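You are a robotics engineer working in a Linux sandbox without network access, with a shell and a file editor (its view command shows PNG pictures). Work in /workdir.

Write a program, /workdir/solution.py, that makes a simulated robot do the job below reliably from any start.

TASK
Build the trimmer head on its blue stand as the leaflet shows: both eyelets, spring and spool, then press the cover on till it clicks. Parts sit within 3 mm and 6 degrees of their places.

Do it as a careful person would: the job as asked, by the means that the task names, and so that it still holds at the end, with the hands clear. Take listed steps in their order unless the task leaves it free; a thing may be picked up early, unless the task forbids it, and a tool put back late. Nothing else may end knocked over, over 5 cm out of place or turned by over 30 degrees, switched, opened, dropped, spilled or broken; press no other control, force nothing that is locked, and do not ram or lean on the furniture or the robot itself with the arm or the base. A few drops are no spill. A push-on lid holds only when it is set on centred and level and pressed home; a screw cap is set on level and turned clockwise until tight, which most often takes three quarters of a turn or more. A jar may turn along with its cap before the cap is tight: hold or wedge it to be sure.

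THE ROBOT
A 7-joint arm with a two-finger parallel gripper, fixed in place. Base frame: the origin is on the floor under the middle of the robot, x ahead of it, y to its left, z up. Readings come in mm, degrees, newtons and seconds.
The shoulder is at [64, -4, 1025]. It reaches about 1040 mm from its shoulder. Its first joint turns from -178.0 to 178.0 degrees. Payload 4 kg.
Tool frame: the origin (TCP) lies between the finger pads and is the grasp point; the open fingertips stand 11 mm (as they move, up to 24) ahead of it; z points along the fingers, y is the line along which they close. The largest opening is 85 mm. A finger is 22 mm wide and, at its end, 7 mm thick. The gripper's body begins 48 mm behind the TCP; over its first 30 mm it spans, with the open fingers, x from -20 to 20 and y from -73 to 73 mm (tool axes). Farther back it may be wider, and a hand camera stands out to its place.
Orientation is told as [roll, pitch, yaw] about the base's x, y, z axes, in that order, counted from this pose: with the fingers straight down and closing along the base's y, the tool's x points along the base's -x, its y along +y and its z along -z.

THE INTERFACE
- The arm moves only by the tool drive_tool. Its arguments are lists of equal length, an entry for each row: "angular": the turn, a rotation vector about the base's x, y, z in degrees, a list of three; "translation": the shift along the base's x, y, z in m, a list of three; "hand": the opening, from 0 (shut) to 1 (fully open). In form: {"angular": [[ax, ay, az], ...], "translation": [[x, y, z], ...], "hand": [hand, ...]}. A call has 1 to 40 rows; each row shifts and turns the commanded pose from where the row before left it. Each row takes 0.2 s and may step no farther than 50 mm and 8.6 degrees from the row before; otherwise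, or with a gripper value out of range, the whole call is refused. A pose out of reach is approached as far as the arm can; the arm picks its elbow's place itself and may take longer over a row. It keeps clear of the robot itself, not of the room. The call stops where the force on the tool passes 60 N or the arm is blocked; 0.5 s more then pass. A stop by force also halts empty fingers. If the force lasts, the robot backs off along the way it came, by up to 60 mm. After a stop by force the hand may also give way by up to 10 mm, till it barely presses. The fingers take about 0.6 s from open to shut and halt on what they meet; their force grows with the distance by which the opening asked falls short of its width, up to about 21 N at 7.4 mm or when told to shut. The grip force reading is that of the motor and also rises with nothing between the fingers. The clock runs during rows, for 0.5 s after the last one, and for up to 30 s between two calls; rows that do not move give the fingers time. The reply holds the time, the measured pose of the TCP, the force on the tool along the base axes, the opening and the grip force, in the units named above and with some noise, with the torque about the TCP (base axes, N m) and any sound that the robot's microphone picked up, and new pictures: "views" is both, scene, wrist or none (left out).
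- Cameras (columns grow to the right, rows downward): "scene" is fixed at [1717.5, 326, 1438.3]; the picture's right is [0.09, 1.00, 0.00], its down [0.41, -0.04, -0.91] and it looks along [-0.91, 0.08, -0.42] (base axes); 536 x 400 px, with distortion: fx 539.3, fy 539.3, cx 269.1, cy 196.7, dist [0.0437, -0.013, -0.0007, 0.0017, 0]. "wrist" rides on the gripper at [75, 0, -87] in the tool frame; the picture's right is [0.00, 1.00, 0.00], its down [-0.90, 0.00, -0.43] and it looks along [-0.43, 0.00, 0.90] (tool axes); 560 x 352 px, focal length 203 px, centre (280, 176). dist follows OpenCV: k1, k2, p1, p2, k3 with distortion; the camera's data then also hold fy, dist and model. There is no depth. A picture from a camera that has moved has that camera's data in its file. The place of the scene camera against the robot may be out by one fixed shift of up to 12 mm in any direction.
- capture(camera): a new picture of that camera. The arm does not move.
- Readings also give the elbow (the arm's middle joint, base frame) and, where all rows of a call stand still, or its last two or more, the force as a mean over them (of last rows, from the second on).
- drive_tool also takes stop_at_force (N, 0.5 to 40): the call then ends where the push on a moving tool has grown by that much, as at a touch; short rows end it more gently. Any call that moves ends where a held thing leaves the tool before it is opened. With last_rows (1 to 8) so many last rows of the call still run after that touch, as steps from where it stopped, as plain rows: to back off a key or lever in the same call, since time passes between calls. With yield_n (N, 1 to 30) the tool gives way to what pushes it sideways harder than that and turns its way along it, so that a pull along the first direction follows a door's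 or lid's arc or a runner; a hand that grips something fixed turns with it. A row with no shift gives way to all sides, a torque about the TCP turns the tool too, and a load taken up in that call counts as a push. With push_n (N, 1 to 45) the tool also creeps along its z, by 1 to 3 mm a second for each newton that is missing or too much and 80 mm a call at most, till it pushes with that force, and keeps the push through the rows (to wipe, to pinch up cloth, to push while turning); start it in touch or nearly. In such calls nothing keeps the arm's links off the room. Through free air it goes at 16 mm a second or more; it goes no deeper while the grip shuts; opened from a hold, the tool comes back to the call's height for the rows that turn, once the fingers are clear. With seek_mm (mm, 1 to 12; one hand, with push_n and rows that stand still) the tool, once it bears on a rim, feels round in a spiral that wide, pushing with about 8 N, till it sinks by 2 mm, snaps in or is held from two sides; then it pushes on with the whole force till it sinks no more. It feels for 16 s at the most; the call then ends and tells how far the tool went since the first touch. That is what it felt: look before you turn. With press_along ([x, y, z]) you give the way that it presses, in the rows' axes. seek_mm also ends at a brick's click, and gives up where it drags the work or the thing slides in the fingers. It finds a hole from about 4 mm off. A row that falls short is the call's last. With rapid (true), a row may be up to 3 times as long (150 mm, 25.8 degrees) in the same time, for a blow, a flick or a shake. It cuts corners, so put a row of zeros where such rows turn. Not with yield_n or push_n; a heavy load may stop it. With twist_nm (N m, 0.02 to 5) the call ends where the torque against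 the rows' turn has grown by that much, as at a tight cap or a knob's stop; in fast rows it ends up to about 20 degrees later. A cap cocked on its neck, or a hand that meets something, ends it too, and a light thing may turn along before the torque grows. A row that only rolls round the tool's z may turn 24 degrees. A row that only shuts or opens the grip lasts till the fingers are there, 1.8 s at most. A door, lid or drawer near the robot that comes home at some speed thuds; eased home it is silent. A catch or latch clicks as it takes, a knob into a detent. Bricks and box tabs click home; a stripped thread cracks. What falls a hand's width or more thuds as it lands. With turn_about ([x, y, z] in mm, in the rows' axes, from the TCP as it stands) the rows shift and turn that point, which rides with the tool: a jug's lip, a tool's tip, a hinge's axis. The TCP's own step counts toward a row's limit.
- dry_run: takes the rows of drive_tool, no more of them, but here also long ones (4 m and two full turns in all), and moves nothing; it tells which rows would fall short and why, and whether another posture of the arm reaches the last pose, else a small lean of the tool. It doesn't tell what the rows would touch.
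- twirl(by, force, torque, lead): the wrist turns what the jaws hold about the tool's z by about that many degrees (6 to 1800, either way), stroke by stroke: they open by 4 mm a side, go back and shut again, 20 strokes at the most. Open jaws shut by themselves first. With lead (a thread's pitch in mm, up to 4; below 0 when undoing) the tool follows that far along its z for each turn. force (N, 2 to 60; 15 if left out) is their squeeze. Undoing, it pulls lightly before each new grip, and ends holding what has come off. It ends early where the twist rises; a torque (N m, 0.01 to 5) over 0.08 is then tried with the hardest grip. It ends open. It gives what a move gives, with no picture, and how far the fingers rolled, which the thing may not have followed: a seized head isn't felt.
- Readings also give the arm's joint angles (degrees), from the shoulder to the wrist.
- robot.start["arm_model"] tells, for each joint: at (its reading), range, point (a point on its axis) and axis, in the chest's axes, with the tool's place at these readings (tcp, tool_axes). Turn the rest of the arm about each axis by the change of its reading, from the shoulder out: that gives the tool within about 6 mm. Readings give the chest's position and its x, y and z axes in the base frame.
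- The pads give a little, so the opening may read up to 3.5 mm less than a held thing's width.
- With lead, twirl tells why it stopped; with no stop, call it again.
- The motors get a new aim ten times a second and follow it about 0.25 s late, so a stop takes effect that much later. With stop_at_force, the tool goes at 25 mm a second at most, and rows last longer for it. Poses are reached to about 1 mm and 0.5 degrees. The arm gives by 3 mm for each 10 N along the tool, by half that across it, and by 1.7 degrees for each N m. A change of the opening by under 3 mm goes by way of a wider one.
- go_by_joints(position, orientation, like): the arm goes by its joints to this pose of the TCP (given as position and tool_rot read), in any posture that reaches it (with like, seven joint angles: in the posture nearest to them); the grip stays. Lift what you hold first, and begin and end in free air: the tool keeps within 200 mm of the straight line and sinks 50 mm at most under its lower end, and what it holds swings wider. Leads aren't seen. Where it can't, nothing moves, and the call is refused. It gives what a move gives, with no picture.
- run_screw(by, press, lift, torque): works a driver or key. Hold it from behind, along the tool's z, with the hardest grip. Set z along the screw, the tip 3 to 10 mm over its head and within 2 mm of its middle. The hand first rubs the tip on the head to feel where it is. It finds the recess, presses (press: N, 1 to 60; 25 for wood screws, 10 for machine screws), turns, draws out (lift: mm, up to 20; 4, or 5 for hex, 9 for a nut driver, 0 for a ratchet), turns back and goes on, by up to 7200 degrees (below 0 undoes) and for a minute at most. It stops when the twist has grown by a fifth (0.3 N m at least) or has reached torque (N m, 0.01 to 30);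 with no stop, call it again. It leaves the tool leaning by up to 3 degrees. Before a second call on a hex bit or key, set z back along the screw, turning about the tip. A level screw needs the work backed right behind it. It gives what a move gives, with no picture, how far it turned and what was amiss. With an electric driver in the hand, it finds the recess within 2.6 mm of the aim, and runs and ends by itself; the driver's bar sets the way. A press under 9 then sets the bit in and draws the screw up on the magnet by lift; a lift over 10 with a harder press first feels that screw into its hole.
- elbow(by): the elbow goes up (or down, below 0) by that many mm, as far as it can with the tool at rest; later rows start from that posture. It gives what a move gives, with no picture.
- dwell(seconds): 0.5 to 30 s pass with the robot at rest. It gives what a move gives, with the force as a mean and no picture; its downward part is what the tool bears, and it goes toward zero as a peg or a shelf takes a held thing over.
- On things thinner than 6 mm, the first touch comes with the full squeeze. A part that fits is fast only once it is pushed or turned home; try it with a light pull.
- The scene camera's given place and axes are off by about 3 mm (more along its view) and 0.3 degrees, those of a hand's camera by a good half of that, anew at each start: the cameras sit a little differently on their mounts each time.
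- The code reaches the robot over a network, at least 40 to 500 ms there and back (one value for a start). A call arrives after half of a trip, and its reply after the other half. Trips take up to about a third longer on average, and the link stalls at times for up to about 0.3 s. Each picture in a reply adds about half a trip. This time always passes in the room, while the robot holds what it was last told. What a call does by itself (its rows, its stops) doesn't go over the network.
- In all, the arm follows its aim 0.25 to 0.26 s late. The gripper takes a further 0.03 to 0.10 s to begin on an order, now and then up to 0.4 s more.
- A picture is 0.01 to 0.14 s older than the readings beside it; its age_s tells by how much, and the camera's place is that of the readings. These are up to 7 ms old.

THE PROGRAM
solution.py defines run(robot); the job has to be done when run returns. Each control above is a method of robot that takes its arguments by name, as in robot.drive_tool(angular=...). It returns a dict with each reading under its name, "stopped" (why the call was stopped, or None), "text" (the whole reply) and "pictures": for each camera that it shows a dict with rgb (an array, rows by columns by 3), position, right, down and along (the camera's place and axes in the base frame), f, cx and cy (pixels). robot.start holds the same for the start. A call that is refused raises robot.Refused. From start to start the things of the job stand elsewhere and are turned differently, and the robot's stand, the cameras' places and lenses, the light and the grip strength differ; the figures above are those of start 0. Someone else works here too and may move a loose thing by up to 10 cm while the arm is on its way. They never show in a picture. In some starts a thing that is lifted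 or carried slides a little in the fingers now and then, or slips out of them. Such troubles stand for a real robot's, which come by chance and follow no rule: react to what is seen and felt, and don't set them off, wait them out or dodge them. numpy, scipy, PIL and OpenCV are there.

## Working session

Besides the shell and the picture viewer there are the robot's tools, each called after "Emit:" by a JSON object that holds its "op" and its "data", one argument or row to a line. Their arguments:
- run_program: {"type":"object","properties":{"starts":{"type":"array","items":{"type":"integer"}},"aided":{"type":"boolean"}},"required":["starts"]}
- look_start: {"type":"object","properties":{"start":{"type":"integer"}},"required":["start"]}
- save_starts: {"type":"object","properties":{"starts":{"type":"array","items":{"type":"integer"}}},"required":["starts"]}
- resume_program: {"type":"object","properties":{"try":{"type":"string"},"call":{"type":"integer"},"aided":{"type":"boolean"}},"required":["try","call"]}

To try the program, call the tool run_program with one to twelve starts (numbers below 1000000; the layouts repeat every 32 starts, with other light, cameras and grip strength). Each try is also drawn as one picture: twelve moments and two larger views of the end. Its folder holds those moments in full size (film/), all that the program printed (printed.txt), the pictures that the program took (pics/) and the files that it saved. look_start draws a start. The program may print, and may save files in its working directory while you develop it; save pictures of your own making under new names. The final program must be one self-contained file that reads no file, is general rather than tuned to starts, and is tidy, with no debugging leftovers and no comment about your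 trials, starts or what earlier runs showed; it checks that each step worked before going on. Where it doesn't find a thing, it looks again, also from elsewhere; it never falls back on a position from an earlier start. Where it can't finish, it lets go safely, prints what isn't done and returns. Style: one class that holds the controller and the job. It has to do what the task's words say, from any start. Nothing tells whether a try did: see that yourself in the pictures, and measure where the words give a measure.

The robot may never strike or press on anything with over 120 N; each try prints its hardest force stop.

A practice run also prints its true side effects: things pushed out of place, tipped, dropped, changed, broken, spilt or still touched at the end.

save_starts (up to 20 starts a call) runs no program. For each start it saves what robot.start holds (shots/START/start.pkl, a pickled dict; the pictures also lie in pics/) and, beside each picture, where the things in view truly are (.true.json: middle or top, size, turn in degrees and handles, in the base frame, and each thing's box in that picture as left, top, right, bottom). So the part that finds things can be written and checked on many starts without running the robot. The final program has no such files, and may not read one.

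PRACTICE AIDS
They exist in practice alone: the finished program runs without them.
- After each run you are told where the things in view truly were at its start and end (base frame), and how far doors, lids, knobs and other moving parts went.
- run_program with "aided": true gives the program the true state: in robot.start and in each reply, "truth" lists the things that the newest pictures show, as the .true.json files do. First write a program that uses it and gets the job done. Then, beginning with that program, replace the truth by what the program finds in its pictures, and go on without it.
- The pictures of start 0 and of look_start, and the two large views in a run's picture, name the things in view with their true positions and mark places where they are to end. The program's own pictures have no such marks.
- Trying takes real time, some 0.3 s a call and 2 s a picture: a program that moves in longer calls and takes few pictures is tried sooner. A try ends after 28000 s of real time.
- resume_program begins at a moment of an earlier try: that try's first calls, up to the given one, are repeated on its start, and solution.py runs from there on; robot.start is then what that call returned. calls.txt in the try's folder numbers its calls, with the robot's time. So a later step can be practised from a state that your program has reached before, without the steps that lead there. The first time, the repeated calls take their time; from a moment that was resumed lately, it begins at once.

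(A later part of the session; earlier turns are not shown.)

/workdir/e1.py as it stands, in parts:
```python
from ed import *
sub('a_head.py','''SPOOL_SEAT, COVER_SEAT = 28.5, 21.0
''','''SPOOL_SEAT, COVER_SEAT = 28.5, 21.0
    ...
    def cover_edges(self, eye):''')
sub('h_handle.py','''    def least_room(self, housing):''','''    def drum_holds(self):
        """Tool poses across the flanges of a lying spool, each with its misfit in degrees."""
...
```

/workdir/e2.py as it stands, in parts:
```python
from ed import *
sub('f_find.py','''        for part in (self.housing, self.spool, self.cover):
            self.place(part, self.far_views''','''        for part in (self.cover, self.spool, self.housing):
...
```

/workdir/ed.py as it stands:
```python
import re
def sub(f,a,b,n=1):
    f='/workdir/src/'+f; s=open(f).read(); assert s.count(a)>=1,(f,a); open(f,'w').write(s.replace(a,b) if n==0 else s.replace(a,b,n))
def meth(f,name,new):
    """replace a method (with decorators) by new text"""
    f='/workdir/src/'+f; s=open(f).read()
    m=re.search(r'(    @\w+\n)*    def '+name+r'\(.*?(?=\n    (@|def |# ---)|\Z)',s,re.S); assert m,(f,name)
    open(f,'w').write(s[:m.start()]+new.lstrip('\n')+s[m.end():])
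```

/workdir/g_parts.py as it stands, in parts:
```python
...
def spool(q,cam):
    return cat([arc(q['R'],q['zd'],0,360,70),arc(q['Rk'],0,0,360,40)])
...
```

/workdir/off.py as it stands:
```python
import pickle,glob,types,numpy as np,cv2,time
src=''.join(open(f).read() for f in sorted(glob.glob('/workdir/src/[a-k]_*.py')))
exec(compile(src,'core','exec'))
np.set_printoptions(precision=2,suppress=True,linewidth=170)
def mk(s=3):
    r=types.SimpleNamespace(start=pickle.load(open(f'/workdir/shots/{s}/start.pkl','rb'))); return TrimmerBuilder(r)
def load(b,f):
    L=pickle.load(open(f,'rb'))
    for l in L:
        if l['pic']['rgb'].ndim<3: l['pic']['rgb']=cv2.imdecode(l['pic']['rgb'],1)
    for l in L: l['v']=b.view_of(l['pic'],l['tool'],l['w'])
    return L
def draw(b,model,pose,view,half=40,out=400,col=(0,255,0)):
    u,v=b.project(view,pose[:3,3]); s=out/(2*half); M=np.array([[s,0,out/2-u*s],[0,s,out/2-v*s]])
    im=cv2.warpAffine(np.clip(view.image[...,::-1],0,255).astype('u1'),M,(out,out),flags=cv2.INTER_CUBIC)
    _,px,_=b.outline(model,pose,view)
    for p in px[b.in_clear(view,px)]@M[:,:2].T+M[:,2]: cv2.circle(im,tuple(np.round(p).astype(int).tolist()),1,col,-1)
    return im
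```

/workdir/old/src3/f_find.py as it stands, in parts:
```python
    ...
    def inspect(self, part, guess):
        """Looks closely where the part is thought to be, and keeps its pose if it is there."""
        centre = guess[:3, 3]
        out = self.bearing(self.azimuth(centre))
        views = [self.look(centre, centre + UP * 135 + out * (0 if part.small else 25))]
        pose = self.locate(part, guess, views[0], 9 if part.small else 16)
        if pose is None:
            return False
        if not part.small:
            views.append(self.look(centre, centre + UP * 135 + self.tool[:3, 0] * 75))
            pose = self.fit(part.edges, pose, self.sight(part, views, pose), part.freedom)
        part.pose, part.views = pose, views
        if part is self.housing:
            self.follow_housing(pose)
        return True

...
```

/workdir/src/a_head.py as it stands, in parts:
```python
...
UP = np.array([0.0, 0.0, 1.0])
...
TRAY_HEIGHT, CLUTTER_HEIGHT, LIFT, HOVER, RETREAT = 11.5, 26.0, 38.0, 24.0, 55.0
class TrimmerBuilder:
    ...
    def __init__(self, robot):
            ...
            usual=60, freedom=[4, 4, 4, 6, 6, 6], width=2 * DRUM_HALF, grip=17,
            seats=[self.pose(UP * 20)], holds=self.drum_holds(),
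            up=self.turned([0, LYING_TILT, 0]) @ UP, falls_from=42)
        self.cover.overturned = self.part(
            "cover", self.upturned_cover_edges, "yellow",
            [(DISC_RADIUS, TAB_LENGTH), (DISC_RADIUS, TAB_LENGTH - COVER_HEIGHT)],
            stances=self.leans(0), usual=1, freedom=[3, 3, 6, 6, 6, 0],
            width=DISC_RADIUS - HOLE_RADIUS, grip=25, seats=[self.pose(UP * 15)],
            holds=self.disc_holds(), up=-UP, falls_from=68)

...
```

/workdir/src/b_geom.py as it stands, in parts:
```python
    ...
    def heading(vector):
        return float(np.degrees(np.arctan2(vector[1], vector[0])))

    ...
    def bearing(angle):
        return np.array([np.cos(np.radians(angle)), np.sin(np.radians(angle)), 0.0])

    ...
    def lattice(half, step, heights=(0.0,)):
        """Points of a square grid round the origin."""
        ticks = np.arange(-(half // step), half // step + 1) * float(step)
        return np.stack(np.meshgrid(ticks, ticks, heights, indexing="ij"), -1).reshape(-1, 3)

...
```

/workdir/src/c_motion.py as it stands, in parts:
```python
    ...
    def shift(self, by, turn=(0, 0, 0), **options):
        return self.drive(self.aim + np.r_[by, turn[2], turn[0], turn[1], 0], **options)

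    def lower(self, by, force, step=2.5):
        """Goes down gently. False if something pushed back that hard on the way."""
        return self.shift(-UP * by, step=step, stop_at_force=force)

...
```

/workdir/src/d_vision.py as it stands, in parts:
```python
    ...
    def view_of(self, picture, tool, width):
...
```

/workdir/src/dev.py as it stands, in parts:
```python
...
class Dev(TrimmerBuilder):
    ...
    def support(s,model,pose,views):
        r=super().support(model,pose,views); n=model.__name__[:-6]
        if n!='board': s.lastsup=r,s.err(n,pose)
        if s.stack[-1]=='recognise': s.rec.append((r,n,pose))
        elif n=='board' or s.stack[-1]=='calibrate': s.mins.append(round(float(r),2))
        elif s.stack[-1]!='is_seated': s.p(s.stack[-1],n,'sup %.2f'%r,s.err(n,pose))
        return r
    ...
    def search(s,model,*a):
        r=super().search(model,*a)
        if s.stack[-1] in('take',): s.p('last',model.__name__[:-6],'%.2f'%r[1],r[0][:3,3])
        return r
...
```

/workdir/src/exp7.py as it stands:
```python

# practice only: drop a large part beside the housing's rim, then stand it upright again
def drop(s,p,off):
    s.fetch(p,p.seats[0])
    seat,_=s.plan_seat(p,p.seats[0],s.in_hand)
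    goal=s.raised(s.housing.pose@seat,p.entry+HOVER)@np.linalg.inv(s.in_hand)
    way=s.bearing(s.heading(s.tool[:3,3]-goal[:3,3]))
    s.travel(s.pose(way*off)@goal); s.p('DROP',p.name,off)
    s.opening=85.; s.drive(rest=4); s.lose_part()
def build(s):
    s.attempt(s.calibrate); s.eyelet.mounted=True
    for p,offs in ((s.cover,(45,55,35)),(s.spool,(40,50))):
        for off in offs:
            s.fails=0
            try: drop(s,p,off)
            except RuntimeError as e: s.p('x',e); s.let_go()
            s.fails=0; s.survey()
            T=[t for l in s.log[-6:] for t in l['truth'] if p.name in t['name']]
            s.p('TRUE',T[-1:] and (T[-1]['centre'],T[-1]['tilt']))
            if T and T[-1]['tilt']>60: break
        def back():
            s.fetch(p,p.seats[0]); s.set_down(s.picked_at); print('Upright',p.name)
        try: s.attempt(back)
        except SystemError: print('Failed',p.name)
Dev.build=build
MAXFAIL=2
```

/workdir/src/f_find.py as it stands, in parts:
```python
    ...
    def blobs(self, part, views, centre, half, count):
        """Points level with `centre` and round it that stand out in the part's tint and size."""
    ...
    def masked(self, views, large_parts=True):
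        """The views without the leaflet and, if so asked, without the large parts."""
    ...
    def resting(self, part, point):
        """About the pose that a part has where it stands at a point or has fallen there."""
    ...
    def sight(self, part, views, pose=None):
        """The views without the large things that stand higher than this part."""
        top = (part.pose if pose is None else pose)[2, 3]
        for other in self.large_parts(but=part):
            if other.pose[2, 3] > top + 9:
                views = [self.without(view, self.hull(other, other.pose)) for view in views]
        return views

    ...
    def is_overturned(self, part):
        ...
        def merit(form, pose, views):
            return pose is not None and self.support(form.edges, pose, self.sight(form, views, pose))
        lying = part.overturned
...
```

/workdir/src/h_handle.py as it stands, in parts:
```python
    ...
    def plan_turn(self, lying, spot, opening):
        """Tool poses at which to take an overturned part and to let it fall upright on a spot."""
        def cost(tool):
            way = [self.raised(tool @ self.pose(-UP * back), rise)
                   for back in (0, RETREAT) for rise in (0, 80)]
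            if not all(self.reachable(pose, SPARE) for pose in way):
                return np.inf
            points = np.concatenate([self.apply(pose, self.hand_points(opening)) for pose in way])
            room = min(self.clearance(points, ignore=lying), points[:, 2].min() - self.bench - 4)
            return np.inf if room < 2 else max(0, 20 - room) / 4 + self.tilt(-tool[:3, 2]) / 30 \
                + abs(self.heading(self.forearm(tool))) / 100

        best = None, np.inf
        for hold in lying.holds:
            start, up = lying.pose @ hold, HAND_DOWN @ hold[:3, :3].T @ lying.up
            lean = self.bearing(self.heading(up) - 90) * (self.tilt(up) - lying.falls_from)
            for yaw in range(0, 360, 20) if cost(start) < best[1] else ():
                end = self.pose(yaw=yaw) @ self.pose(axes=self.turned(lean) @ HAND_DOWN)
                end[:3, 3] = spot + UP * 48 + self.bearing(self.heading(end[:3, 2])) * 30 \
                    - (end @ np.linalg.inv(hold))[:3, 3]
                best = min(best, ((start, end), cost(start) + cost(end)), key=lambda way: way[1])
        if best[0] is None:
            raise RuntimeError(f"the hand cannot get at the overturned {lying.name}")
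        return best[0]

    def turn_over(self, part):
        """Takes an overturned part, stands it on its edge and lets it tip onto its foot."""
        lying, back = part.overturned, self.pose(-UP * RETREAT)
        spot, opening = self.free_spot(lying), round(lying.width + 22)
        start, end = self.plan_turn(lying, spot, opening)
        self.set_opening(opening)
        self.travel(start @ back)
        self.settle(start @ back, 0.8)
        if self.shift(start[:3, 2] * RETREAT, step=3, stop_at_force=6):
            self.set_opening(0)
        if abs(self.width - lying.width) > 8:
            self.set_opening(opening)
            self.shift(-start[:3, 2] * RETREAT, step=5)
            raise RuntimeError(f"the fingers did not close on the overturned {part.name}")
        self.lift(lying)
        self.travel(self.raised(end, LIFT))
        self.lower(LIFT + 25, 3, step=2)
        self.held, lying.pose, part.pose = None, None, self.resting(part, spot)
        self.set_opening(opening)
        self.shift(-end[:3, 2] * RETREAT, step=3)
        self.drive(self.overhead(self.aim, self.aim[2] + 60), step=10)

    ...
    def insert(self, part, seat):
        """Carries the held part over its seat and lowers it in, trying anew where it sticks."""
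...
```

```bash
cd /workdir && for s in 1 4 6 9; do echo == $s; sed -n '/DROP/,$p' runs/028_start$s/trace.txt | grep -E "DROP|TRUE|Setback|turn |inspect (lying|upturned)|stop|LOST|OFF|take|While|heard" | sed 's/stopped in row.*//' | cut -c1-150 | head -26; done
```

```text
== 1
 #19 c74 DROP cover 45
 #25 c89 TRUE ([480.0, 362.0, 827.0], 163)
   #29 c102 inspect upturned_cover sup 0.86 [481.6 361.6 830. ] y-0.0 t17.1 ERR [ 1.6 -0.4  3. ] yaw -41.0 tilt163
  #34 c118 turn [644.3 116.1 803.9] [503.4 397.6 839.2 -35.3 -28.2 -18.9   0. ] [ 684.8  121.1  854.5 -100.    66.   -11.6    0. ]
  #34 c132 stop [684.9 120.4 869.2] F [0.1, -0.2, 0.1] w 31.2 
Setback: the cover's tabs are not in sight.
   #56 c201 inspect upturned_cover sup 0.81 [667.2 222.8 833.5] y-1.7 t19.2 ERR [ 1.2 -0.2  2.5] yaw 4.3 tilt161
  #61 c217 turn [640.1 120.8 803.9] [ 704.5  207.2  849.3 -101.9   35.6   -5.1    0. ] [ 624.5  158.6  859.1 -320.    36.6  -43.7    0. ]
  #61 c226 stop [624.  158.8 868. ] F [-1.7, 1.1, 0.7] w 30.7 
  #67 c248 take cover slant 0 turn 165 d14 True [623.2 118.2 850.7] y47.5 t7.5 ERR [ 8.9 -2.3  6.8] yaw -50.5 tilt4
  #68 c261 stop [621.7 117.6 854.4] F [0.6, -0.1, 0.8] w 57.4 
  #70 c269 take spool slant 0 turn -150 d23 True [531.  224.3 864.4] y0.0 t0.2 ERR [ 1.  -0.8 -1.1] yaw 35.0 tilt0
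 #71 c282 DROP spool 40
 #77 c297 TRUE ([481.0, 279.0, 836.0], 121)
   #81 c310 inspect lying_spool sup 0.53 [472.3 286.1 841.5] y-46.4 t2.8 ERR [-8.7  7.1  5.5] yaw 23.6 tilt121
Setback: the spool is not in sight.
   #101 c369 inspect lying_spool sup 0.59 [472.4 285.9 842.4] y-47.7 t2.3 ERR [-8.6  6.9  6.4] yaw 22.3 tilt121
  #106 c385 turn [588.2 239.9 803.9] [ 490.7  265.3  882.9 -137.5   25.6   22.6    0. ] [ 584.1  244.8  884.7 -140.   -36.8  -30.9    0. ]
  #106 c397 stop [583.9 244.  874.1] F [0.1, 0.0, 0.5] w 31.3 
  #108 c406 take spool slant 0 turn -150 d23 True [593.1 231.3 864. ] y-0.0 t0.2 ERR [ 1.  -0.8 -1.5] yaw 35.0 tilt0
  #109 c418 stop [592.8 231.5 864.5] F [-0.2, 0.4, 0.3] w 43.9 
== 4
 #19 c78 DROP cover 45
 #25 c93 TRUE ([569.0, 218.0, 822.0], 172)
   #29 c107 inspect upturned_cover sup 0.86 [570.  219.3 823.8] y-0.6 t8.3 ERR [1.  1.3 1.8] yaw -73.6 tilt172
  #34 c123 turn [743.    8.4 803.6] [ 585.9  182.7  840.9 -319.1   28.7  -37.4    0. ] [ 782.9   17.3  858.8 -240.   -49.4  -28.5    0. ]
  #34 c134 stop [784.   18.7 858.1] F [-0.4, 0.2, 0.6] w 31.6 
  #46 c174 take cover slant 8 turn -135 d14 True [745.8  67.4 840.8] y-56.5 t16.9 ERR [-0.1  0.8 -0.4] yaw 0.5 tilt17
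  #47 c190 stop [744.1  66.4 849.8] F [0.0, -0.7, 0.0] w 56.0 
  #49 c198 take spool slant 0 turn -165 d23 True [693.4 169.5 863.5] y-0.0 t0.2 ERR [ 0.5  0.5 -2. ] yaw -82.0 tilt0
 #50 c209 DROP spool 40
 #56 c224 TRUE ([641.0, 204.0, 837.0], 127)
   #60 c237 inspect lying_spool sup 0.69 [637.1 192.6 843.3] y70.8 t5.3 ERR [ -3.9 -11.4   6.3] yaw 57.8 tilt127
  #65 c253 turn [585.9 142.3 803.6] [ 623.7  224.2  878.2 -188.5  -40.9  -17.3    0. ] [ 585.9  135.9  884.4 -180.    48.     0.     0. ]
  #65 c266 stop [586.3 135.5 882. ] F [0.0, 0.3, 0.5] w 31.4 
  #73 c293 take spool slant 0 turn -165 d23 True [596.7 165.5 868.6] y0.2 t8.2 ERR [-0.4  0.6 -2.6] yaw 15.2 tilt8
  #74 c304 stop [596.9 165.5 868.5] F [0.9, 0.3, 0.6] w 43.9 
== 6
 #19 c78 DROP cover 45
 #25 c93 TRUE ([482.0, 236.0, 835.0], 175)
   #29 c106 inspect upturned_cover sup 0.86 [482.7 235.7 837.8] y0.4 t5.4 ERR [ 0.7 -0.3  2.8] yaw 48.4 tilt175
  #34 c122 turn [643.6  44.4 804.3] [ 451.3  213.6  856.7 -240.4   25.    17.     0. ] [ 684.2   50.   850.3 -100.    75.8  -13.4    0. ]
  #34 c133 stop [686.   48.5 864.2] F [0.2, -0.4, 0.1] w 32.5 
Setback: the hand cannot get at the cover.
   #56 c203 inspect upturned_cover sup 0.23 [568.8 201.1 807.7] y2.7 t28.8 ERR [-58.2  18.1 -51.3] yaw -71.3 tilt86
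  #56 c204 OFF [-0.7  1.9 -9.7] j [48.0, 71.6, -19.5, 23.1, 20.4, 50.7, 18.9] [612.6 699.1 891.5] F [0.5, 0.3, 0.3] w 53.7 
  #56 c205 OFF [ -0.4   1.3 -10.6] j [47.7, 71.8, -19.3, 24.7, 20.5, 49.0, 18.5] [612.9 698.5 880.4] F [0.1, 0.2, -0.5] w 53.7 
  #56 c206 OFF [ -0.9   1.6 -10.9] j [47.8, 71.8, -19.3, 24.7, 20.5, 49.0, 18.5] [612.4 698.8 880.1] F [0.5, 0.1, -1.1] w 53.7 
Setback: the cover is not in sight.
   #74 c255 inspect upturned_cover sup 0.71 [614.5 254.1 830.2] y-4.3 t29.7 ERR [ 0.5 -0.9  0.2] yaw -53.3 tilt30
  #86 c295 take cover slant 16 turn -165 d14 True [621.  260.8 846.2] y46.7 t30.6 ERR [ 0.5 -0.7  0.7] yaw -2.3 tilt30
  #87 c316 stop [622.3 258.6 871.2] F [-0.7, -0.3, 0.6] w 55.9 
  #89 c324 take spool slant 0 turn -150 d23 True [561.1 203.7 864.2] y0.0 t0.2 ERR [ 1.  -1.2 -1.3] yaw 43.0 tilt0
 #90 c343 DROP spool 40
 #96 c358 TRUE ([517.0, 204.0, 835.0], 180)
  #108 c397 take spool slant 0 turn -150 d23 True [518.5 204.4 894.7] y-0.1 t2.2 ERR [ 0.6 -0.4 29.2] yaw 30.9 tilt180
Setback: the fingers did not close on the spool.
  #119 c434 take spool slant 0 turn -165 d23 True [518.7 203.  894.6] y-0.1 t2.2 ERR [ 0.6 -0.5 29.1] yaw 30.9 tilt180
Setback: the fingers did not close on the spool.
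  #130 c474 take spool slant 0 turn -165 d23 True [518.9 202.1 894.6] y0.2 t3.2 ERR [ 0.8 -0.7 29.1] yaw 31.2 tilt180
Setback: the fingers did not close on the spool.
== 9
 #25 c91 DROP cover 45
 #31 c106 TRUE ([525.0, 353.0, 818.0], 180)
   #35 c120 inspect upturned_cover sup 0.85 [525.3 352.6 821. ] y-0.0 t1.7 ERR [ 0.3 -0.4  3. ] yaw -81.0 tilt180
  #40 c136 turn [679.6 145.5 804.1] [ 485.3  350.9  836.8 -279.9   42.6   -7.7    0. ] [ 720.1  150.6  854.7 -100.    66.   -11.6    0. ]
  #40 c147 stop [716.5 150.2 867.2] F [0.6, 1.5, -0.3] w 32.7 
  #52 c188 take cover slant 0 turn 75 d14 True [706.3  91.9 839.8] y59.0 t0.9 ERR [ 0.1 -1.2 -0.2] yaw 1.0 tilt0
  #53 c204 stop [707.6  91.9 855.4] F [-0.1, -0.5, -0.9] w 55.9 
  #55 c212 take spool slant 0 turn -150 d23 True [620.3 283.1 864.2] y0.0 t0.5 ERR [ 0.3 -1.6 -1.3] yaw -56.0 tilt0
 #56 c230 DROP spool 40
 #62 c245 TRUE ([554.0, 353.0, 833.0], 128)
   #66 c258 inspect lying_spool sup 0.70 [548.4 361.6 841.2] y-60.2 t9.8 ERR [-5.6  8.6  8.2] yaw 80.8 tilt128
  #71 c274 turn [652.3 243.9 804.1] [ 566.5  334.8  878.  -150.9   34.3   23.1    0. ] [ 648.2  248.7  884.8 -140.   -36.8  -30.9    0. ]
  #71 c286 stop [647.8 248.2 871.5] F [-0.1, -0.6, 0.9] w 32.5 
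  #73 c295 take spool slant 0 turn -165 d23 True [660.6 234.7 864. ] y0.0 t0.6 ERR [ 0.4 -1.1 -1.5] yaw -25.0 tilt0
  #74 c314 stop [661.9 234.9 864.8] F [0.4, -0.2, 0.6] w 43.0 
```

```bash
cd /workdir && python - <<'E'
import pickle
L=pickle.load(open('runs/028_start6/log.pkl','rb'))
last={}
for i,l in enumerate(L):
    for t in l['truth']:
        if any(k in t['name'] for k in ('flat file','kit pack','cover')) and 'centre' in t:
            v=([int(x) for x in t['centre']],t.get('tilt'))
            if last.get(t['name'])!=v and i>30: print(i,l['name'],t['name'],v,l['tool'][:3,3].round())
            last[t['name']]=v
E
sed -n '/c133 stop/,/c255/p' runs/028_start6/trace.txt | cut -c1-150
```

```text
35 top/inspect head cover ([580, 179, 849], 51) [611.  -3. 912.]
43 top/find_tabs head cover ([580, 174, 848], 51) [555. 299. 873.]
56 top/is_overturned/inspect head cover ([627, 183, 859], 86) [657. 183. 901.]
57 top/inspect head cover ([614, 255, 830], 30) [612. 699. 880.]
59 top/look_round filing kit pack ([658, 371, 808], 0) [579. 620. 959.]
88 top/inspect head cover ([618, 254, 831], 12) [551. 153. 914.]
88 top/inspect filing kit pack ([664, 374, 808], 0) [551. 153. 914.]
91 top/survey head cover ([616, 245, 824], 18) [  37.  480. 1123.]
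93 top/survey flat file ([711, 402, 815], 73) [ 412.  325. 1123.]
  #34 c133 stop [686.   48.5 864.2] F [0.2, -0.4, 0.1] w 32.5 stopped in row 15: the force on the tool changed by as much as was asked; the commanded 
  #36 c143 inspect cover sup 0.22 [631.2  21.2 840.6] y-4.1 t31.2 ERR [  57.5 -151.   -23.8] yaw 59.9 tilt51
  #36 c143 look_round
  #42 c162 inspect cover sup 0.63 [572.3 200.8 818.8] y-1.1 t36.6 ERR [ -8.3  11.1 -44.7] yaw 62.9 tilt51
  #45 c173 tabs -15.5 0.53
  #46 c176 tabs -14.0 0.35
Setback: the hand cannot get at the cover.
  #46 c176 survey
  #52 c189 survey cover sup 0.15 [572.2 201.1 819.6] y-13.3 t34.7 ERR [ -8.8  16.9 -43.2] yaw 67.7 tilt51
  #52 c189 placed cover [627.1 762.1 842.3] y0.0 t0.0 ERR [ 47.1 588.1 -23.7] yaw 81.0 tilt51
  #52 c189 survey spool sup 0.38 [565.2 205.1 863.3] y0.0 t0.0 ERR [ 2.2 -0.9 -2.2] yaw 45.0 tilt0
  #52 c189 placed spool [999.1 123.1 871.3] y0.0 t0.0 ERR [436.1 -82.9   5.8] yaw 45.0 tilt0
  #52 c189 survey housing sup 0.74 [378.9 295.4 882.3] y1.9 t0.0 ERR [ 0.9 -0.6  0.3] yaw -0.1 tilt0
   #54 c197 inspect cover sup 0.30 [636.5 773.8 854.6] y1.1 t16.2 ERR [ 61.1 597.7 -10.7] yaw 82.1 tilt51
   #56 c203 inspect upturned_cover sup 0.23 [568.8 201.1 807.7] y2.7 t28.8 ERR [-58.2  18.1 -51.3] yaw -71.3 tilt86
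 #56 c203 overturned False
  #56 c204 OFF [-0.7  1.9 -9.7] j [48.0, 71.6, -19.5, 23.1, 20.4, 50.7, 18.9] [612.6 699.1 891.5] F [0.5, 0.3, 0.3] w 53.7 
  #56 c205 OFF [ -0.4   1.3 -10.6] j [47.7, 71.8, -19.3, 24.7, 20.5, 49.0, 18.5] [612.9 698.5 880.4] F [0.1, 0.2, -0.5] w 53.7 
  #56 c206 OFF [ -0.9   1.6 -10.9] j [47.8, 71.8, -19.3, 24.7, 20.5, 49.0, 18.5] [612.4 698.8 880.1] F [0.5, 0.1, -1.1] w 53.7 
  #58 c209 inspect cover sup 0.29 [636.1 773.8 854.8] y1.1 t16.5 ERR [ 26.7 516.6   7.5] yaw -47.9 tilt30
  #58 c209 look_round
  #64 c228 inspect cover sup 0.26 [556.8 201.4 841.8] y-1.3 t21.9 ERR [-54.8 -47.3  -4.9] yaw -50.3 tilt30
Setback: the cover is not in sight.
  #64 c228 survey
  #70 c241 survey cover sup 0.38 [627.1 762.1 842.3] y0.0 t0.0 ERR [ 13.1 507.1  -5.7] yaw -49.0 tilt30
  #70 c241 placed cover [900.1 486.1 842.3] y0.0 t0.0 ERR [286.1 231.1  -5.7] yaw -49.0 tilt30
  #70 c241 survey spool sup 0.15 [999.1 123.1 871.3] y0.0 t0.0 ERR [435.1 -82.9   5.8] yaw 45.0 tilt0
  #70 c241 placed spool [563.1 204.1 867.3] y0.0 t0.0 ERR [-0.9 -1.9  1.8] yaw 45.0 tilt0
  #70 c241 survey housing sup 0.71 [378.9 295.4 882.3] y1.9 t0.0 ERR [ 0.9 -0.6  0.3] yaw -0.1 tilt0
   #72 c248 inspect cover sup 0.21 [917.6 493.1 850.3] y1.0 t18.3 ERR [302.5 243.7   3.2] yaw -48.0 tilt30
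   #74 c255 inspect upturned_cover sup 0.71 [614.5 254.1 830.2] y-4.3 t29.7 ERR [ 0.5 -0.9  0.2] yaw -53.3 tilt30
```

```bash
cd /workdir && cat > /tmp/p.py <<'E'
import sys; sys.path.insert(0,'/workdir')
from ed import *
sub('f_find.py',"""            return pose is not None and self.support(form.edges, pose, self.sight(form, views, pose))""","""            if pose is None:
                return 0
            return self.support(form.edges, pose, self.sight(form, views, pose))""")
sub('a_head.py',"falls_from=68","falls_from=60")
sub('h_handle.py','''        self.lower(LIFT + 25, 3, step=2)
''','''        self.lower(LIFT + 25, 3, step=2)
        self.shift(self.bearing(self.heading(end[:3, 2])) * -18 - UP * 15, step=2, stop_at_force=7)
''')
sub('h_handle.py',"spot + UP * 48 + self.bearing(self.heading(end[:3, 2])) * 30","spot + UP * 45 + self.bearing(self.heading(end[:3, 2])) * 32")
sub('exp7.py',"((s.cover,(45,55,35)),(s.spool,(40,50)))","((s.cover,(45,55,35)),(s.spool,(44,)))")
E
python /tmp/p.py;  awk 'length>100' src/[a-k]_*.py; ./build.sh src/dev.py src/exp7.py
```

```text
(no output)
```

Emit:
{"op": "run_program", "data": {
  "starts": [2,8,10,13],
  "aided": true
}}

```text
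start 2: the program ran to its end; ended at 989 s after 469 calls; force stops 0; side effects: none; picture: runs/029_start2/film.png
truly, at the start (base frame, mm): trimmer head stand middle [454.0, 398.0, 846.0], turned -139.0 degrees; line eyelet middle [520.0, 481.0, 809.0], turned 75.0 degrees; line eyelet middle [728.0, 293.0, 809.0], turned -66.0 degrees; feed spring middle [630.0, 201.0, 815.0], turned 71.0 degrees; line spool middle [612.0, 290.0, 835.0], turned -47.0 degrees; head cover middle [720.0, 170.0, 824.0], turned -47.0 degrees; trimmer head leaflet middle [245.0, 668.0, 933.0], turned -47.0 degrees; blue head parts tray middle [649.0, 214.0, 810.0], turned -47.0 degrees
truly, at the end (base frame, mm): trimmer head stand middle [454.0, 398.0, 846.0], turned -139.0 degrees; line eyelet middle [520.0, 481.0, 809.0], turned 75.0 degrees; line eyelet middle [728.0, 293.0, 809.0], turned -66.0 degrees; feed spring middle [567.0, 225.0, 815.0], turned 83.0 degrees; line spool middle [567.0, 293.0, 835.0], turned 125.0 degrees; head cover middle [674.0, 129.0, 822.0], turned -134.0 degrees; blue head parts tray middle [649.0, 214.0, 810.0], turned -47.0 degrees; filing kit lid middle [728.0, 441.0, 826.0], turned to -0.0 degrees (shut 0.0, open 120.0); filing kit pack middle [728.0, 442.0, 808.0], turned -47.0 degrees; depth gauge middle [767.0, 393.0, 805.0], turned -45.0 degrees; file handle middle [714.0, 486.0, 814.0], turned -48.0 degrees; left guide roller middle [780.0, 421.0, 809.0], turned to -36000.0 degrees (shut -36000.0, open 36000.0); roller guide middle [789.0, 411.0, 808.0], turned -47.0 degrees; right guide roller middle [799.0, 401.0, 809.0], turned to -36000.0 degrees (shut -36000.0, open 36000.0); round file middle [765.0, 465.0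, 812.0], turned 133.0 degrees; round file middle [770.0, 471.0, 812.0], turned 133.0 degrees
truly, parts that move: filing kit lid turns from 0 (shut) to 120 (open) degrees: -0 at the start, -0 to -0 on the way, -0 at the end; left guide roller turns from -36000 (shut) to 36000 (open) degrees: -36000 at the start, -36000 to -36000 on the way, -36000 at the end; right guide roller turns from -36000 (shut) to 36000 (open) degrees: -36000 at the start, -36000 to -36000 on the way, -36000 at the end
Setback: the cover slipped out of the fingers. Setback: the cover's tabs are not in sight. Upright cover Setback: the fingers did not close on the spool. Setback: the fingers did not close on the spool. Setback: the fingers did not close on the spool. Failed spool done 0 calls 468 pics 126 real 1086 j3 58 F 4

start 8: the program ran to its end; ended at 686 s after 324 calls; force stops 0; side effects: none; picture: runs/029_start8/film.png
truly, at the start (base frame, mm): trimmer head stand middle [440.0, 422.0, 846.0], turned 135.0 degrees; line eyelet middle [646.0, 199.0, 813.0], turned 118.0 degrees; line eyelet middle [342.0, 378.0, 809.0], turned -115.0 degrees; feed spring middle [615.0, 73.0, 815.0], turned -23.0 degrees; line spool middle [578.0, 228.0, 835.0], turned -39.0 degrees; head cover middle [749.0, -10.0, 818.0], turned -52.0 degrees; trimmer head leaflet middle [170.0, 612.0, 933.0], turned -48.0 degrees; blue head parts tray middle [627.0, 158.0, 810.0], turned -39.0 degrees; filing kit lid middle [693.0, 406.0, 826.0], turned to -0.0 degrees (shut 0.0, open 120.0); file handle middle [678.0, 450.0, 814.0], turned -48.0 degrees
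truly, at the end (base frame, mm): trimmer head stand middle [440.0, 422.0, 846.0], turned 135.0 degrees; line eyelet middle [700.0, 179.0, 813.0], turned 164.0 degrees; line eyelet middle [342.0, 378.0, 809.0], turned -115.0 degrees; feed spring middle [617.0, 72.0, 815.0], turned -23.0 degrees; line spool middle [676.0, 74.0, 843.0], turned -129.0 degrees; head cover middle [512.0, 331.0, 819.0], turned 122.0 degrees; blue head parts tray middle [629.0, 157.0, 810.0], turned -40.0 degrees; flange nut middle [827.0, 198.0, 804.0], turned -25.0 degrees; flange nut middle [803.0, 237.0, 804.0], turned -45.0 degrees; spark plug middle [898.0, 228.0, 807.0], turned 51.0 degrees; spark plug middle [868.0, 265.0, 807.0], turned 35.0 degrees; air filter middle [940.0, 163.0, 809.0], turned -35.0 degrees; depth gauge middle [732.0, 357.0, 805.0], turned -45.0 degrees; right guide roller middle [764.0, 365.0, 809.0], turned to -36000.0 degrees (shut -36000.0, open 36000.0); roller guide middle [754.0, 375.0, 808.0], turned -48.0 degrees; air filter middle [990.0, 99.0, 809.0], turned -51.0 degrees
truly, parts that move: filing kit lid turns from 0 (shut) to 120 (open) degrees: -0 at the start, -0 to -0 on the way, -0 at the end; left guide roller turns from -36000 (shut) to 36000 (open) degrees: -36000 at the start, -36000 to -36000 on the way, -36000 at the end; right guide roller turns from -36000 (shut) to 36000 (open) degrees: -36000 at the start, -36000 to -36000 on the way, -36000 at the end
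Setback: the arm was stopped on its way. Setback: the hand cannot get at the overturned cover. Setback: the hand cannot get at the overturned cover. Failed cover Upright spool done 0 calls 323 pics 86 real 771 j3 49 F 4

start 10: the program ran to its end; ended at 1070 s after 465 calls; force stops 0; side effects: none; picture: runs/029_start10/film.png
truly, at the start (base frame, mm): trimmer head stand middle [485.0, 292.0, 846.0], turned -59.0 degrees; line eyelet middle [410.0, 175.0, 809.0], turned 89.0 degrees; line eyelet middle [681.0, 19.0, 813.0], turned -164.0 degrees; feed spring middle [357.0, 266.0, 811.0], turned 161.0 degrees; line spool middle [668.0, 127.0, 835.0], turned -148.0 degrees; head cover middle [789.0, -46.0, 821.0], turned -70.0 degrees
truly, at the end (base frame, mm): trimmer head stand middle [485.0, 292.0, 846.0], turned -59.0 degrees; line eyelet middle [410.0, 175.0, 809.0], turned 89.0 degrees; line eyelet middle [680.0, 20.0, 813.0], turned -164.0 degrees; feed spring middle [357.0, 266.0, 811.0], turned 161.0 degrees; line spool middle [748.0, -59.0, 842.0], turned -166.0 degrees; head cover middle [611.0, 113.0, 822.0], turned -156.0 degrees; blue head parts tray middle [675.0, 69.0, 810.0], turned -45.0 degrees; flange nut middle [863.0, 92.0, 804.0], turned -25.0 degrees; flange nut middle [838.0, 131.0, 804.0], turned -45.0 degrees; spark plug middle [933.0, 122.0, 807.0], turned 51.0 degrees; air filter middle [976.0, 57.0, 809.0], turned -35.0 degrees; spark plug middle [904.0, 160.0, 807.0], turned 35.0 degrees; air filter middle [1025.0, -7.0, 809.0], turned -51.0 degrees; depth gauge middle [767.0, 252.0, 805.0], turned -45.0 degrees; right guide roller middle [799.0, 259.0, 809.0], turned to -36000.0 degrees (shut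 -36000.0, open 36000.0); roller guide middle [790.0, 269.0, 808.0], turned -47.0 degrees
truly, parts that move: filing kit lid turns from 0 (shut) to 120 (open) degrees: -0 at the start, -0 to -0 on the way, -0 at the end; left guide roller turns from -36000 (shut) to 36000 (open) degrees: -36000 at the start, -36000 to -36000 on the way, -36000 at the end; right guide roller turns from -36000 (shut) to 36000 (open) degrees: -36000 at the start, -36000 to -36000 on the way, -36000 at the end; fore nut far clip slides from 0 (shut) to 4 (open) mm: -0 at the start, -0 to -0 on the way, -0 at the end; depth gauge clip slides from 0 (shut) to 4 (open) mm: -0 at the start, -0 to -0 on the way, -0 at the end; case front flap turns from 0 (shut) to 90 (open) degrees: 90.2 at the start, 90.2 to 90.2 on the way, 90.2 at the end; stump vice thumb screw turns from -3600 (shut) to 0 (open) degrees: -0 at the start, -0 to -0 on the way, -0 at the end; stump vice spindle slides from 0 (shut) to 12 (open) mm: 0 at the start, 0 to 0 on the way, 0 at the end
Setback: the cover's tabs are not in sight. Setback: the arm was stopped on its way. Setback: the cover's tabs are not in sight. Failed cover Setback: the spool is not in sight. Upright spool done 0 calls 461 pics 123 real 1168 j3 91 F 5

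start 13: the program ran to its end; ended at 671 s after 288 calls; force stops 0; side effects: none; picture: runs/029_start13/film.png
truly, at the start (base frame, mm): trimmer head stand middle [489.0, 281.0, 846.0], turned -43.0 degrees; line eyelet middle [701.0, 177.0, 809.0], turned 2.0 degrees; line eyelet middle [574.0, 77.0, 813.0], turned -142.0 degrees; feed spring middle [416.0, 225.0, 811.0], turned 53.0 degrees; line spool middle [631.0, 114.0, 835.0], turned -48.0 degrees; head cover middle [802.0, -35.0, 822.0], turned 68.0 degrees; trimmer head leaflet middle [219.0, 538.0, 933.0], turned -50.0 degrees
truly, at the end (base frame, mm): trimmer head stand middle [489.0, 281.0, 846.0], turned -43.0 degrees; line eyelet middle [701.0, 177.0, 809.0], turned 2.0 degrees; line eyelet middle [574.0, 77.0, 813.0], turned -142.0 degrees; feed spring middle [416.0, 225.0, 811.0], turned 53.0 degrees; line spool middle [660.0, 73.0, 835.0], turned -110.0 degrees; head cover middle [714.0, -78.0, 821.0], turned -165.0 degrees; blue head parts tray middle [669.0, 37.0, 810.0], turned -48.0 degrees; flange nut middle [838.0, 131.0, 804.0], turned -45.0 degrees; flange nut middle [863.0, 92.0, 804.0], turned -25.0 degrees; depth gauge middle [767.0, 252.0, 805.0], turned -45.0 degrees; filing kit lid middle [728.0, 300.0, 826.0], turned to -0.0 degrees (shut 0.0, open 120.0); right guide roller middle [799.0, 259.0, 809.0], turned to -36000.0 degrees (shut -36000.0, open 36000.0); roller guide middle [790.0, 269.0, 808.0], turned -47.0 degrees; left guide roller middle [780.0, 280.0, 809.0], turned to -36000.0 degrees (shut -36000.0, open 36000.0); filing kit pack middle [728.0, 300.0, 808.0], turned -47.0 degrees; spark plug middle [904.0, 160.0, 807.0], turned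 35.0 degrees
truly, parts that move: filing kit lid turns from 0 (shut) to 120 (open) degrees: -0 at the start, -0 to -0 on the way, -0 at the end; left guide roller turns from -36000 (shut) to 36000 (open) degrees: -36000 at the start, -36000 to -36000 on the way, -36000 at the end; right guide roller turns from -36000 (shut) to 36000 (open) degrees: -36000 at the start, -36000 to -36000 on the way, -36000 at the end
Upright cover Upright spool done 0 calls 287 pics 63 real 710 j3 66 F 8
```

```bash
cd /workdir; for s in 2 8 10 13; do echo == $s; sed -n '/DROP/,$p' runs/029_start$s/trace.txt | grep -E "DROP|TRUE|Setback|turn |inspect (lying|upturned)|stop|LOST|OFF|take|While|heard" | sed 's/stopped in row.*//' | cut -c1-150 | head -24; done
```

```text
== 2
 #19 c72 DROP cover 45
 #25 c87 TRUE ([577.0, 372.0, 828.0], 167)
   #29 c100 inspect upturned_cover sup 0.87 [575.1 371.9 830. ] y0.3 t12.3 ERR [-1.9 -0.1  2. ] yaw 63.3 tilt167
  #34 c116 turn [681.3 121.6 803.6] [ 609.3  359.1  852.8 -276.6   35.2  -14.     0. ] [ 645.3  142.   848.6 -100.    73.9  -13.     0. ]
  #34 c126 LOST [611.  356.5 918.9] F [0.6, -0.8, -0.7] w 85.3 
Setback: the cover slipped out of the fingers.
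   #44 c152 inspect upturned_cover sup 0.83 [584.6 372.5 832.3] y4.0 t31.4 ERR [-1.4  0.5  1.3] yaw 62.0 tilt148
  #49 c168 turn [681.4 121.8 803.6] [ 559.4  344.5  853.1 -222.1    6.3   12.9    0. ] [ 722.2  128.7  848.6 -100.    73.9  -13.     0. ]
  #49 c181 stop [723.8 127.8 863.5] F [-0.3, -0.6, -1.1] w 32.4 
Setback: the cover's tabs are not in sight.
   #71 c248 inspect upturned_cover sup 0.87 [761.7 164.7 832.8] y-1.1 t19.5 ERR [-0.3  0.7  1.8] yaw 82.9 tilt161
  #76 c264 turn [680.5 124.6 803.6] [ 724.7  176.8  851.9 -300.8   32.1  -15.8    0. ] [ 721.2  131.1  853.2 -100.    64.   -11.3    0. ]
  #76 c274 stop [720.2 130.  869. ] F [0.1, -0.1, 1.0] w 32.1 
  #82 c297 take cover slant 0 turn 165 d14 True [672.2 126.9 839.9] y45.5 t2.3 ERR [-1.3 -0.6 -0.1] yaw -0.5 tilt2
  #83 c310 stop [672.2 127.9 848.5] F [0.4, 0.4, 0.5] w 55.9 
  #85 c318 take spool slant 0 turn -150 d23 True [610.8 289.9 863.7] y0.0 t0.3 ERR [-1.1 -0.2 -1.8] yaw 48.0 tilt0
 #86 c328 DROP spool 44
 #92 c343 TRUE ([567.0, 293.0, 835.0], 180)
   #92 c345 OFF [-1.6  0.8 -6.9] j [14.1, 69.1, 18.3, 20.7, -17.7, 55.2, -19.5] [933.5 166.8 927.7] F [-0.7, -0.2, 0.1] w 85.0 
  #102 c375 take spool slant 0 turn -150 d23 True [566.8 293.2 894.4] y-0.0 t1.9 ERR [-1.  -0.3 28.9] yaw 55.0 tilt180
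Setback: the fingers did not close on the spool.
  #113 c410 take spool slant 0 turn -150 d23 True [566.7 292.9 894.5] y-0.0 t1.8 ERR [-1.2 -0.4 29. ] yaw 55.0 tilt180
Setback: the fingers did not close on the spool.
  #124 c451 take spool slant 0 turn -150 d23 True [566.4 292.7 894.6] y-0.1 t1.2 ERR [-1.2 -0.3 29.1] yaw 54.9 tilt180
== 8
 #19 c73 DROP cover 45
 #25 c88 TRUE ([511.0, 331.0, 819.0], 179)
   #29 c103 inspect upturned_cover sup 0.84 [511.6 331.8 822.1] y0.0 t1.6 ERR [0.6 0.8 3.1] yaw 60.0 tilt179
  #34 c119 turn [605.8 131.9 804.7] [ 472.   329.4  838.8 -280.6   45.    -6.7    0. ] [641.8 152.3 849.7 -80.   73.9  13.    0. ]
  #34 c128 stop [627.8 166.1 890.4] F [-0.2, -0.3, 0.0] w 31.3 
Setback: the arm was stopped on its way.
  #34 c131 stop [470.4 328.7 840. ] F [0.0, 0.6, -0.3] w 31.3 
   #44 c159 inspect upturned_cover sup 0.84 [510.8 331.5 821.6] y0.0 t1.5 ERR [0.8 0.5 2.6] yaw 61.0 tilt178
Setback: the hand cannot get at the overturned cover.
   #59 c201 inspect upturned_cover sup 0.85 [510.7 331.4 822.2] y-0.0 t1.3 ERR [0.7 0.4 3.2] yaw 61.0 tilt178
Setback: the hand cannot get at the overturned cover.
  #66 c223 take spool slant 0 turn -165 d23 True [656.8 194.4 864.5] y0.0 t0.1 ERR [ 0.8  0.5 -1. ] yaw 31.0 tilt0
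 #67 c236 DROP spool 44
 #73 c251 TRUE ([549.0, 226.0, 837.0], 128)
   #77 c264 inspect lying_spool sup 0.77 [548.3 214.6 846.1] y82.1 t7.2 ERR [ -0.7 -11.4   9.1] yaw -70.9 tilt128
  #82 c280 turn [683.2  78.6 804.7] [ 542.2  245.1  883.9 -181.9  -38.7   -7.7    0. ] [ 683.2   74.2  882.4 -180.    48.     0.     0. ]
  #82 c295 stop [683.   74.3 888.7] F [1.0, -1.6, 0.2] w 31.3 
  #84 c305 take spool slant 0 turn -165 d23 True [670.9  75.2 872.4] y0.0 t12.6 ERR [ 1.5  0.7 -0.3] yaw -51.0 tilt13
  #85 c321 stop [670.9  73.6 872.1] F [-0.8, -0.7, -0.1] w 43.6 
== 10
 #19 c72 DROP cover 45
 #25 c87 TRUE ([560.0, 202.0, 827.0], 169)
   #25 c88 OFF [-5.3  3.1  6.1] j [10.8, 26.9, -11.8, 73.8, 5.5, 79.9, 31.1] [ 530.7  153.6 1036.1] F [0.2, 0.2, -0.3] w 85.3 
   #25 c89 OFF [-6.   2.8  3. ] j [10.8, 31.1, -11.4, 85.7, 6.6, 63.9, 29.9] [530.  153.3 938. ] F [0.2, -0.4, 0.6] w 85.3 
   #29 c100 inspect upturned_cover sup 0.87 [558.7 201.6 829.4] y0.2 t10.0 ERR [-1.3 -0.4  2.4] yaw 38.2 tilt169
  #34 c116 turn [722.7 -27.  804. ] [ 527.5  176.3  844.9 -239.3   31.5   15.9    0. ] [ 763.4  -34.5  849.1 -120.    65.   -37.5    0. ]
  #34 c127 stop [761.3 -34.1 858.5] F [0.4, 0.2, -0.1] w 32.3 
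Setback: the cover's tabs are not in sight.
   #56 c194 inspect upturned_cover sup 0.89 [723.2  -4.6 828.3] y0.2 t7.6 ERR [-1.8 -0.6  2.3] yaw 49.2 tilt173
  #61 c210 turn [639.6  48.2 804. ] [ 700.3   26.7  847.  -342.1   21.5  -45.4    0. ] [ 680.4   55.1  849.1 -100.    73.9  -13.     0. ]
  #61 c221 stop [683.3  47.1 890.6] F [-1.2, 0.2, 0.2] w 31.7 
Setback: the arm was stopped on its way.
  #61 c224 stop [699.2  28.1 853.9] F [-0.2, 0.5, -0.3] w 31.7 
   #71 c252 inspect upturned_cover sup 0.90 [718.5  -4.4 828.5] y-0.2 t7.1 ERR [-1.5 -1.4  3.5] yaw 55.8 tilt173
  #76 c268 turn [581.  108.3 804. ] [686.1 -30.1 840.4 -42.6 -23.  -35.    0. ] [540.2 115.2 849.1 -80.   73.9  13.    0. ]
  #76 c278 stop [541.  115.4 855.4] F [1.2, -0.4, 0.5] w 32.3 
Setback: the cover's tabs are not in sight.
  #84 c306 take spool slant 0 turn -165 d23 True [672.2 125.  864. ] y0.0 t0.4 ERR [-1.6 -0.8 -1.5] yaw -34.0 tilt0
 #85 c318 DROP spool 44
  #85 c322 OFF [ 1.   2.9 -6.6] j [-8.7, 4.9, 25.8, 93.7, -3.8, 57.0, 3.2] [ 468.1 -251.5 1118.3] F [0.3, 0.6, 0.9] w 85.1 
  #86 c324 OFF [-2.8  5.8  5.2] j [5.4, 4.3, 12.5, 91.9, -0.5, 59.0, -0.2] [ 533.6  -52.7 1130.1] F [-0.2, 0.2, 0.3] w 85.1 
  #86 c325 OFF [-3.   5.4  5.4] j [5.3, 4.3, 12.5, 91.9, -0.7, 59.0, 0.0] [ 533.4  -53.1 1130.3] F [-0.9, 0.6, 0.1] w 85.1 
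 #91 c333 TRUE ([569.0, 211.0, 840.0], 124)
Setback: the spool is not in sight.
== 13
 #19 c76 DROP cover 45
 #25 c91 TRUE ([576.0, 200.0, 826.0], 171)
   #29 c104 inspect upturned_cover sup 0.86 [576.9 200.3 828.2] y0.3 t8.7 ERR [0.9 0.3 2.2] yaw 44.3 tilt171
  #34 c120 turn [710.2 -59.1 804. ] [ 535.   195.4  838.6 -276.7   47.8  -13.1    0. ] [ 750.7  -67.   853.7 -120.    56.3  -32.5    0. ]
  #34 c132 stop [749.  -65.2 859.3] F [-1.3, 0.1, -0.8] w 31.4 
  #34 c133 stop [740.8 -78.7 849.4] F [-3.6, 1.4, 2.7] w 31.3 
  #40 c154 take cover slant 0 turn 105 d14 True [711.9 -76.4 844.1] y13.0 t4.2 ERR [1.1 0.3 0.1] yaw -1.0 tilt4
  #41 c171 stop [713.  -76.1 850.8] F [0.1, -1.0, 1.5] w 56.6 
  #43 c178 take spool slant 0 turn -165 d23 True [632.2 114.1 864.5] y-0.0 t0.2 ERR [ 1.2  0.3 -1. ] yaw 48.0 tilt0
 #44 c197 DROP spool 44
 #50 c212 TRUE ([584.0, 212.0, 833.0], 127)
   #54 c226 inspect lying_spool sup 0.71 [583.4 223.2 838.4] y-90.3 t8.2 ERR [-0.6 11.2  5.4] yaw -62.3 tilt127
  #59 c242 turn [655.5  76.9 804. ] [ 594.1  192.9  875.3 -174.3   38.8   13.6    0. ] [ 654.    81.   881.8 -160.   -45.1  -16.4    0. ]
  #59 c253 stop [654.   80.1 873.7] F [-0.7, 0.4, 0.3] w 31.2 
  #59 c254 stop [653.3  85.  872.7] F [-0.3, -0.2, 2.0] w 31.2 
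  #61 c263 take spool slant 0 turn 180 d23 True [660.7  71.2 864.3] y0.0 t0.4 ERR [ 0.6  0.4 -1.2] yaw -70.0 tilt0
  #62 c285 stop [660.5  73.1 864. ] F [-0.2, -0.3, 0.4] w 43.0 
```

```bash
cd /workdir && cat > t.py <<'E'
from off import *
for r,s in (('029',10),('028',1),('029',13),('026',8),('028',6),('029',2)):
    b=mk(s); L=pickle.load(open(f'runs/{r}_start{s}/log.pkl','rb')); F=b.spool.overturned
    idx=[i for i,l in enumerate(L) if l['name'].endswith('survey')]
    for g in np.split(idx,np.flatnonzero(np.diff(idx)>1)+1):
        T=[t for i in g for t in L[i]['truth'] if 'spool' in t['name']]
        if T and T[-1]['tilt']>60: break
    c=np.array(T[-1]['centre']); l=L[g[-1]]
    b.bench=l['bench']; b.board=l['board']; b.camera_fix=l['fix']; b.housing.pose=l['poses']['housing']
    V=[b.view_of({**L[i]['pic'],'rgb':cv2.imdecode(L[i]['pic']['rgb'],1)},L[i]['tool'],L[i]['w']) for i in g]
    V=b.masked(V,False)
    level=np.append(b.housing.pose[:2,3]+[150,-100],b.bench+40-13)
    out=[]
    for p,m in b.blobs(F,V,level,450,6):
        pose,sc=b.search(F.edges,[b.resting(F,p)@st for st in F.stances[:60]],b.lattice(15,3,range(-8,9,4)),V)
        out.append('%s m%.2f s%.2f'%((p-c)[:2].round(),m,sc))
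    print(r,s,T[-1]['tilt'],out)
E
python t.py; sed -n '/TRUE (\[569/,$p' runs/029_start10/trace.txt | cut -c1-150 | head -30
```

```text
029 10 124 ['[  39. -100.] m0.20 s0.28', '[364. 225.] m0.20 s0.23', '[299. 340.] m0.17 s0.25', '[-6. 35.] m0.13 s0.25', '[164. 430.] m0.13 s0.36', '[ 409. -155.] m0.09 s0.38']
028 1 121 ['[ 0. 11.] m0.15 s0.62']
029 13 127 ['[ 1. 19.] m0.17 s0.51', '[ 461. -311.] m0.07 s0.36', '[ 136. -286.] m0.06 s0.34', '[321. 329.] m0.04 s0.29', '[  91. -481.] m0.02 s0.06']
026 8 180 ['[ 243. -297.] m0.12 s0.35', '[-2.  8.] m0.08 s0.40', '[143. 458.] m0.08 s0.31', '[273. 368.] m0.08 s0.25', '[378. 238.] m0.07 s0.21', '[ 503. -317.] m0.06 s0.52']
028 6 180 ['[302. 401.] m0.07 s0.26', '[97. 51.] m0.07 s0.33', '[217. 441.] m0.05 s0.34', '[7. 6.] m0.05 s0.36', '[ 462. -254.] m0.04 s0.41', '[367. 256.] m0.04 s0.36']
029 2 180 ['[1. 5.] m0.09 s0.36', '[1. 0.] m0.09 s0.36']
 #91 c333 TRUE ([569.0, 211.0, 840.0], 124)
   #92 c338 inspect spool sup 0.49 [546.3 890.5 851.4] y-4.2 t34.1 ERR [-29.8 663.9 -13.9] yaw -41.2 tilt124
  #92 c338 is_overturned spool sup 0.49 [546.3 890.5 851.4] y-4.2 t34.1 ERR [-29.8 663.9 -13.9] yaw -41.2 tilt124
 #92 c338 overturned False
  #92 c338 look_round
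  #98 c359 inspect spool sup 0.14 [147.  883.2 871.2] y-3.7 t32.3 ERR [-437.3  666.5    5.5] yaw -40.7 tilt124
Setback: the spool is not in sight.
  #98 c359 survey
  #104 c372 survey cover sup 0.61 [609. 111. 830.] y0.0 t0.0 ERR [ -2.  -2. -10.] yaw -24.0 tilt180
  #104 c372 survey spool sup 0.00 [546.3 890.5 851.4] y-4.2 t34.1 ERR [-29.8 663.9 -13.9] yaw -41.2 tilt124
  #104 c372 placed spool [1003.  157.  867.] y0.0 t0.0 ERR [434.  -54.   -3.5] yaw -37.0 tilt124
  #104 c372 survey housing sup 0.66 [483.5 291.3 882. ] y-59.0 t0.0 ERR [-1.5 -0.7  0. ] yaw 0.0 tilt0
   #106 c379 inspect spool sup 0.33 [1028.2  167.9  845.4] y-2.9 t27.6 ERR [445.6 -47.  -21.6] yaw -39.9 tilt124
   #108 c385 inspect lying_spool sup 0.58 [561.4 221.8 847. ] y-59.5 t4.4 ERR [-7.6 10.8  7. ] yaw 83.5 tilt124
  #108 c385 is_overturned spool sup 0.33 [553.9 237.3 873. ] y2.7 t30.5 ERR [-9.4 11.9  6.7] yaw -34.3 tilt124
  #108 c385 is_overturned lying_spool sup 0.58 [561.4 221.8 847. ] y-59.5 t4.4 ERR [-7.6 10.8  7. ] yaw 83.5 tilt124
 #108 c385 overturned True
  #108 c385 turn_over
    #108 c385 look_round
   #112 c397 free_spot cover sup 0.47 [609. 111. 830.] y0.0 t0.0 ERR [ -2.  -2. -10.] yaw -24.0 tilt180
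   #112 c397 placed cover [608.3 112.  842. ] y0.0 t0.0 ERR [-2.7 -1.   2. ] yaw -24.0 tilt180
  #113 c401 turn [722.1 -34.6 804. ] [ 577.8  199.8  887.5 -150.6   27.4   20.3    0. ] [ 720.6  -30.5  881.8 -160.   -45.1  -16.4    0. ]
  #113 c416 stop [720.9 -32.  883. ] F [0.2, -0.4, 1.4] w 31.6 stopped in row 21: the force on the tool changed by as much as was asked; the commanded
  #113 c417 stop [719.9 -27.2 881.7] F [-1.2, 0.0, 2.8] w 31.6 stopped in row 7: the force on the tool changed by as much as was asked; the commanded 
  #115 c426 inspect spool sup 0.31 [743.  -55.3 871.9] y1.1 t17.6 ERR [-12.5   9.1   0.9] yaw -11.9 tilt10
  #115 c426 look_round
  #121 c444 inspect spool sup 0.81 [743.6 -56.2 871.1] y0.3 t10.3 ERR [-0.7 -1.1 -0.9] yaw -12.7 tilt10
  #121 c444 take spool slant 0 turn 180 d23 True [743.6 -56.2 871.1] y0.3 t10.3 ERR [-0.7 -1.1 -0.9] yaw -12.7 tilt10
  #122 c449 last spool 0.79 [743.6 -56.2 871.1]
 #122 c456 held w 42.9 [-0.2  0.  -0.3] [743.6 -56.1 871. ] y0.3 t10.3 ERR [ -1.6   0.9 -39. ] yaw -13.7 tilt10
```

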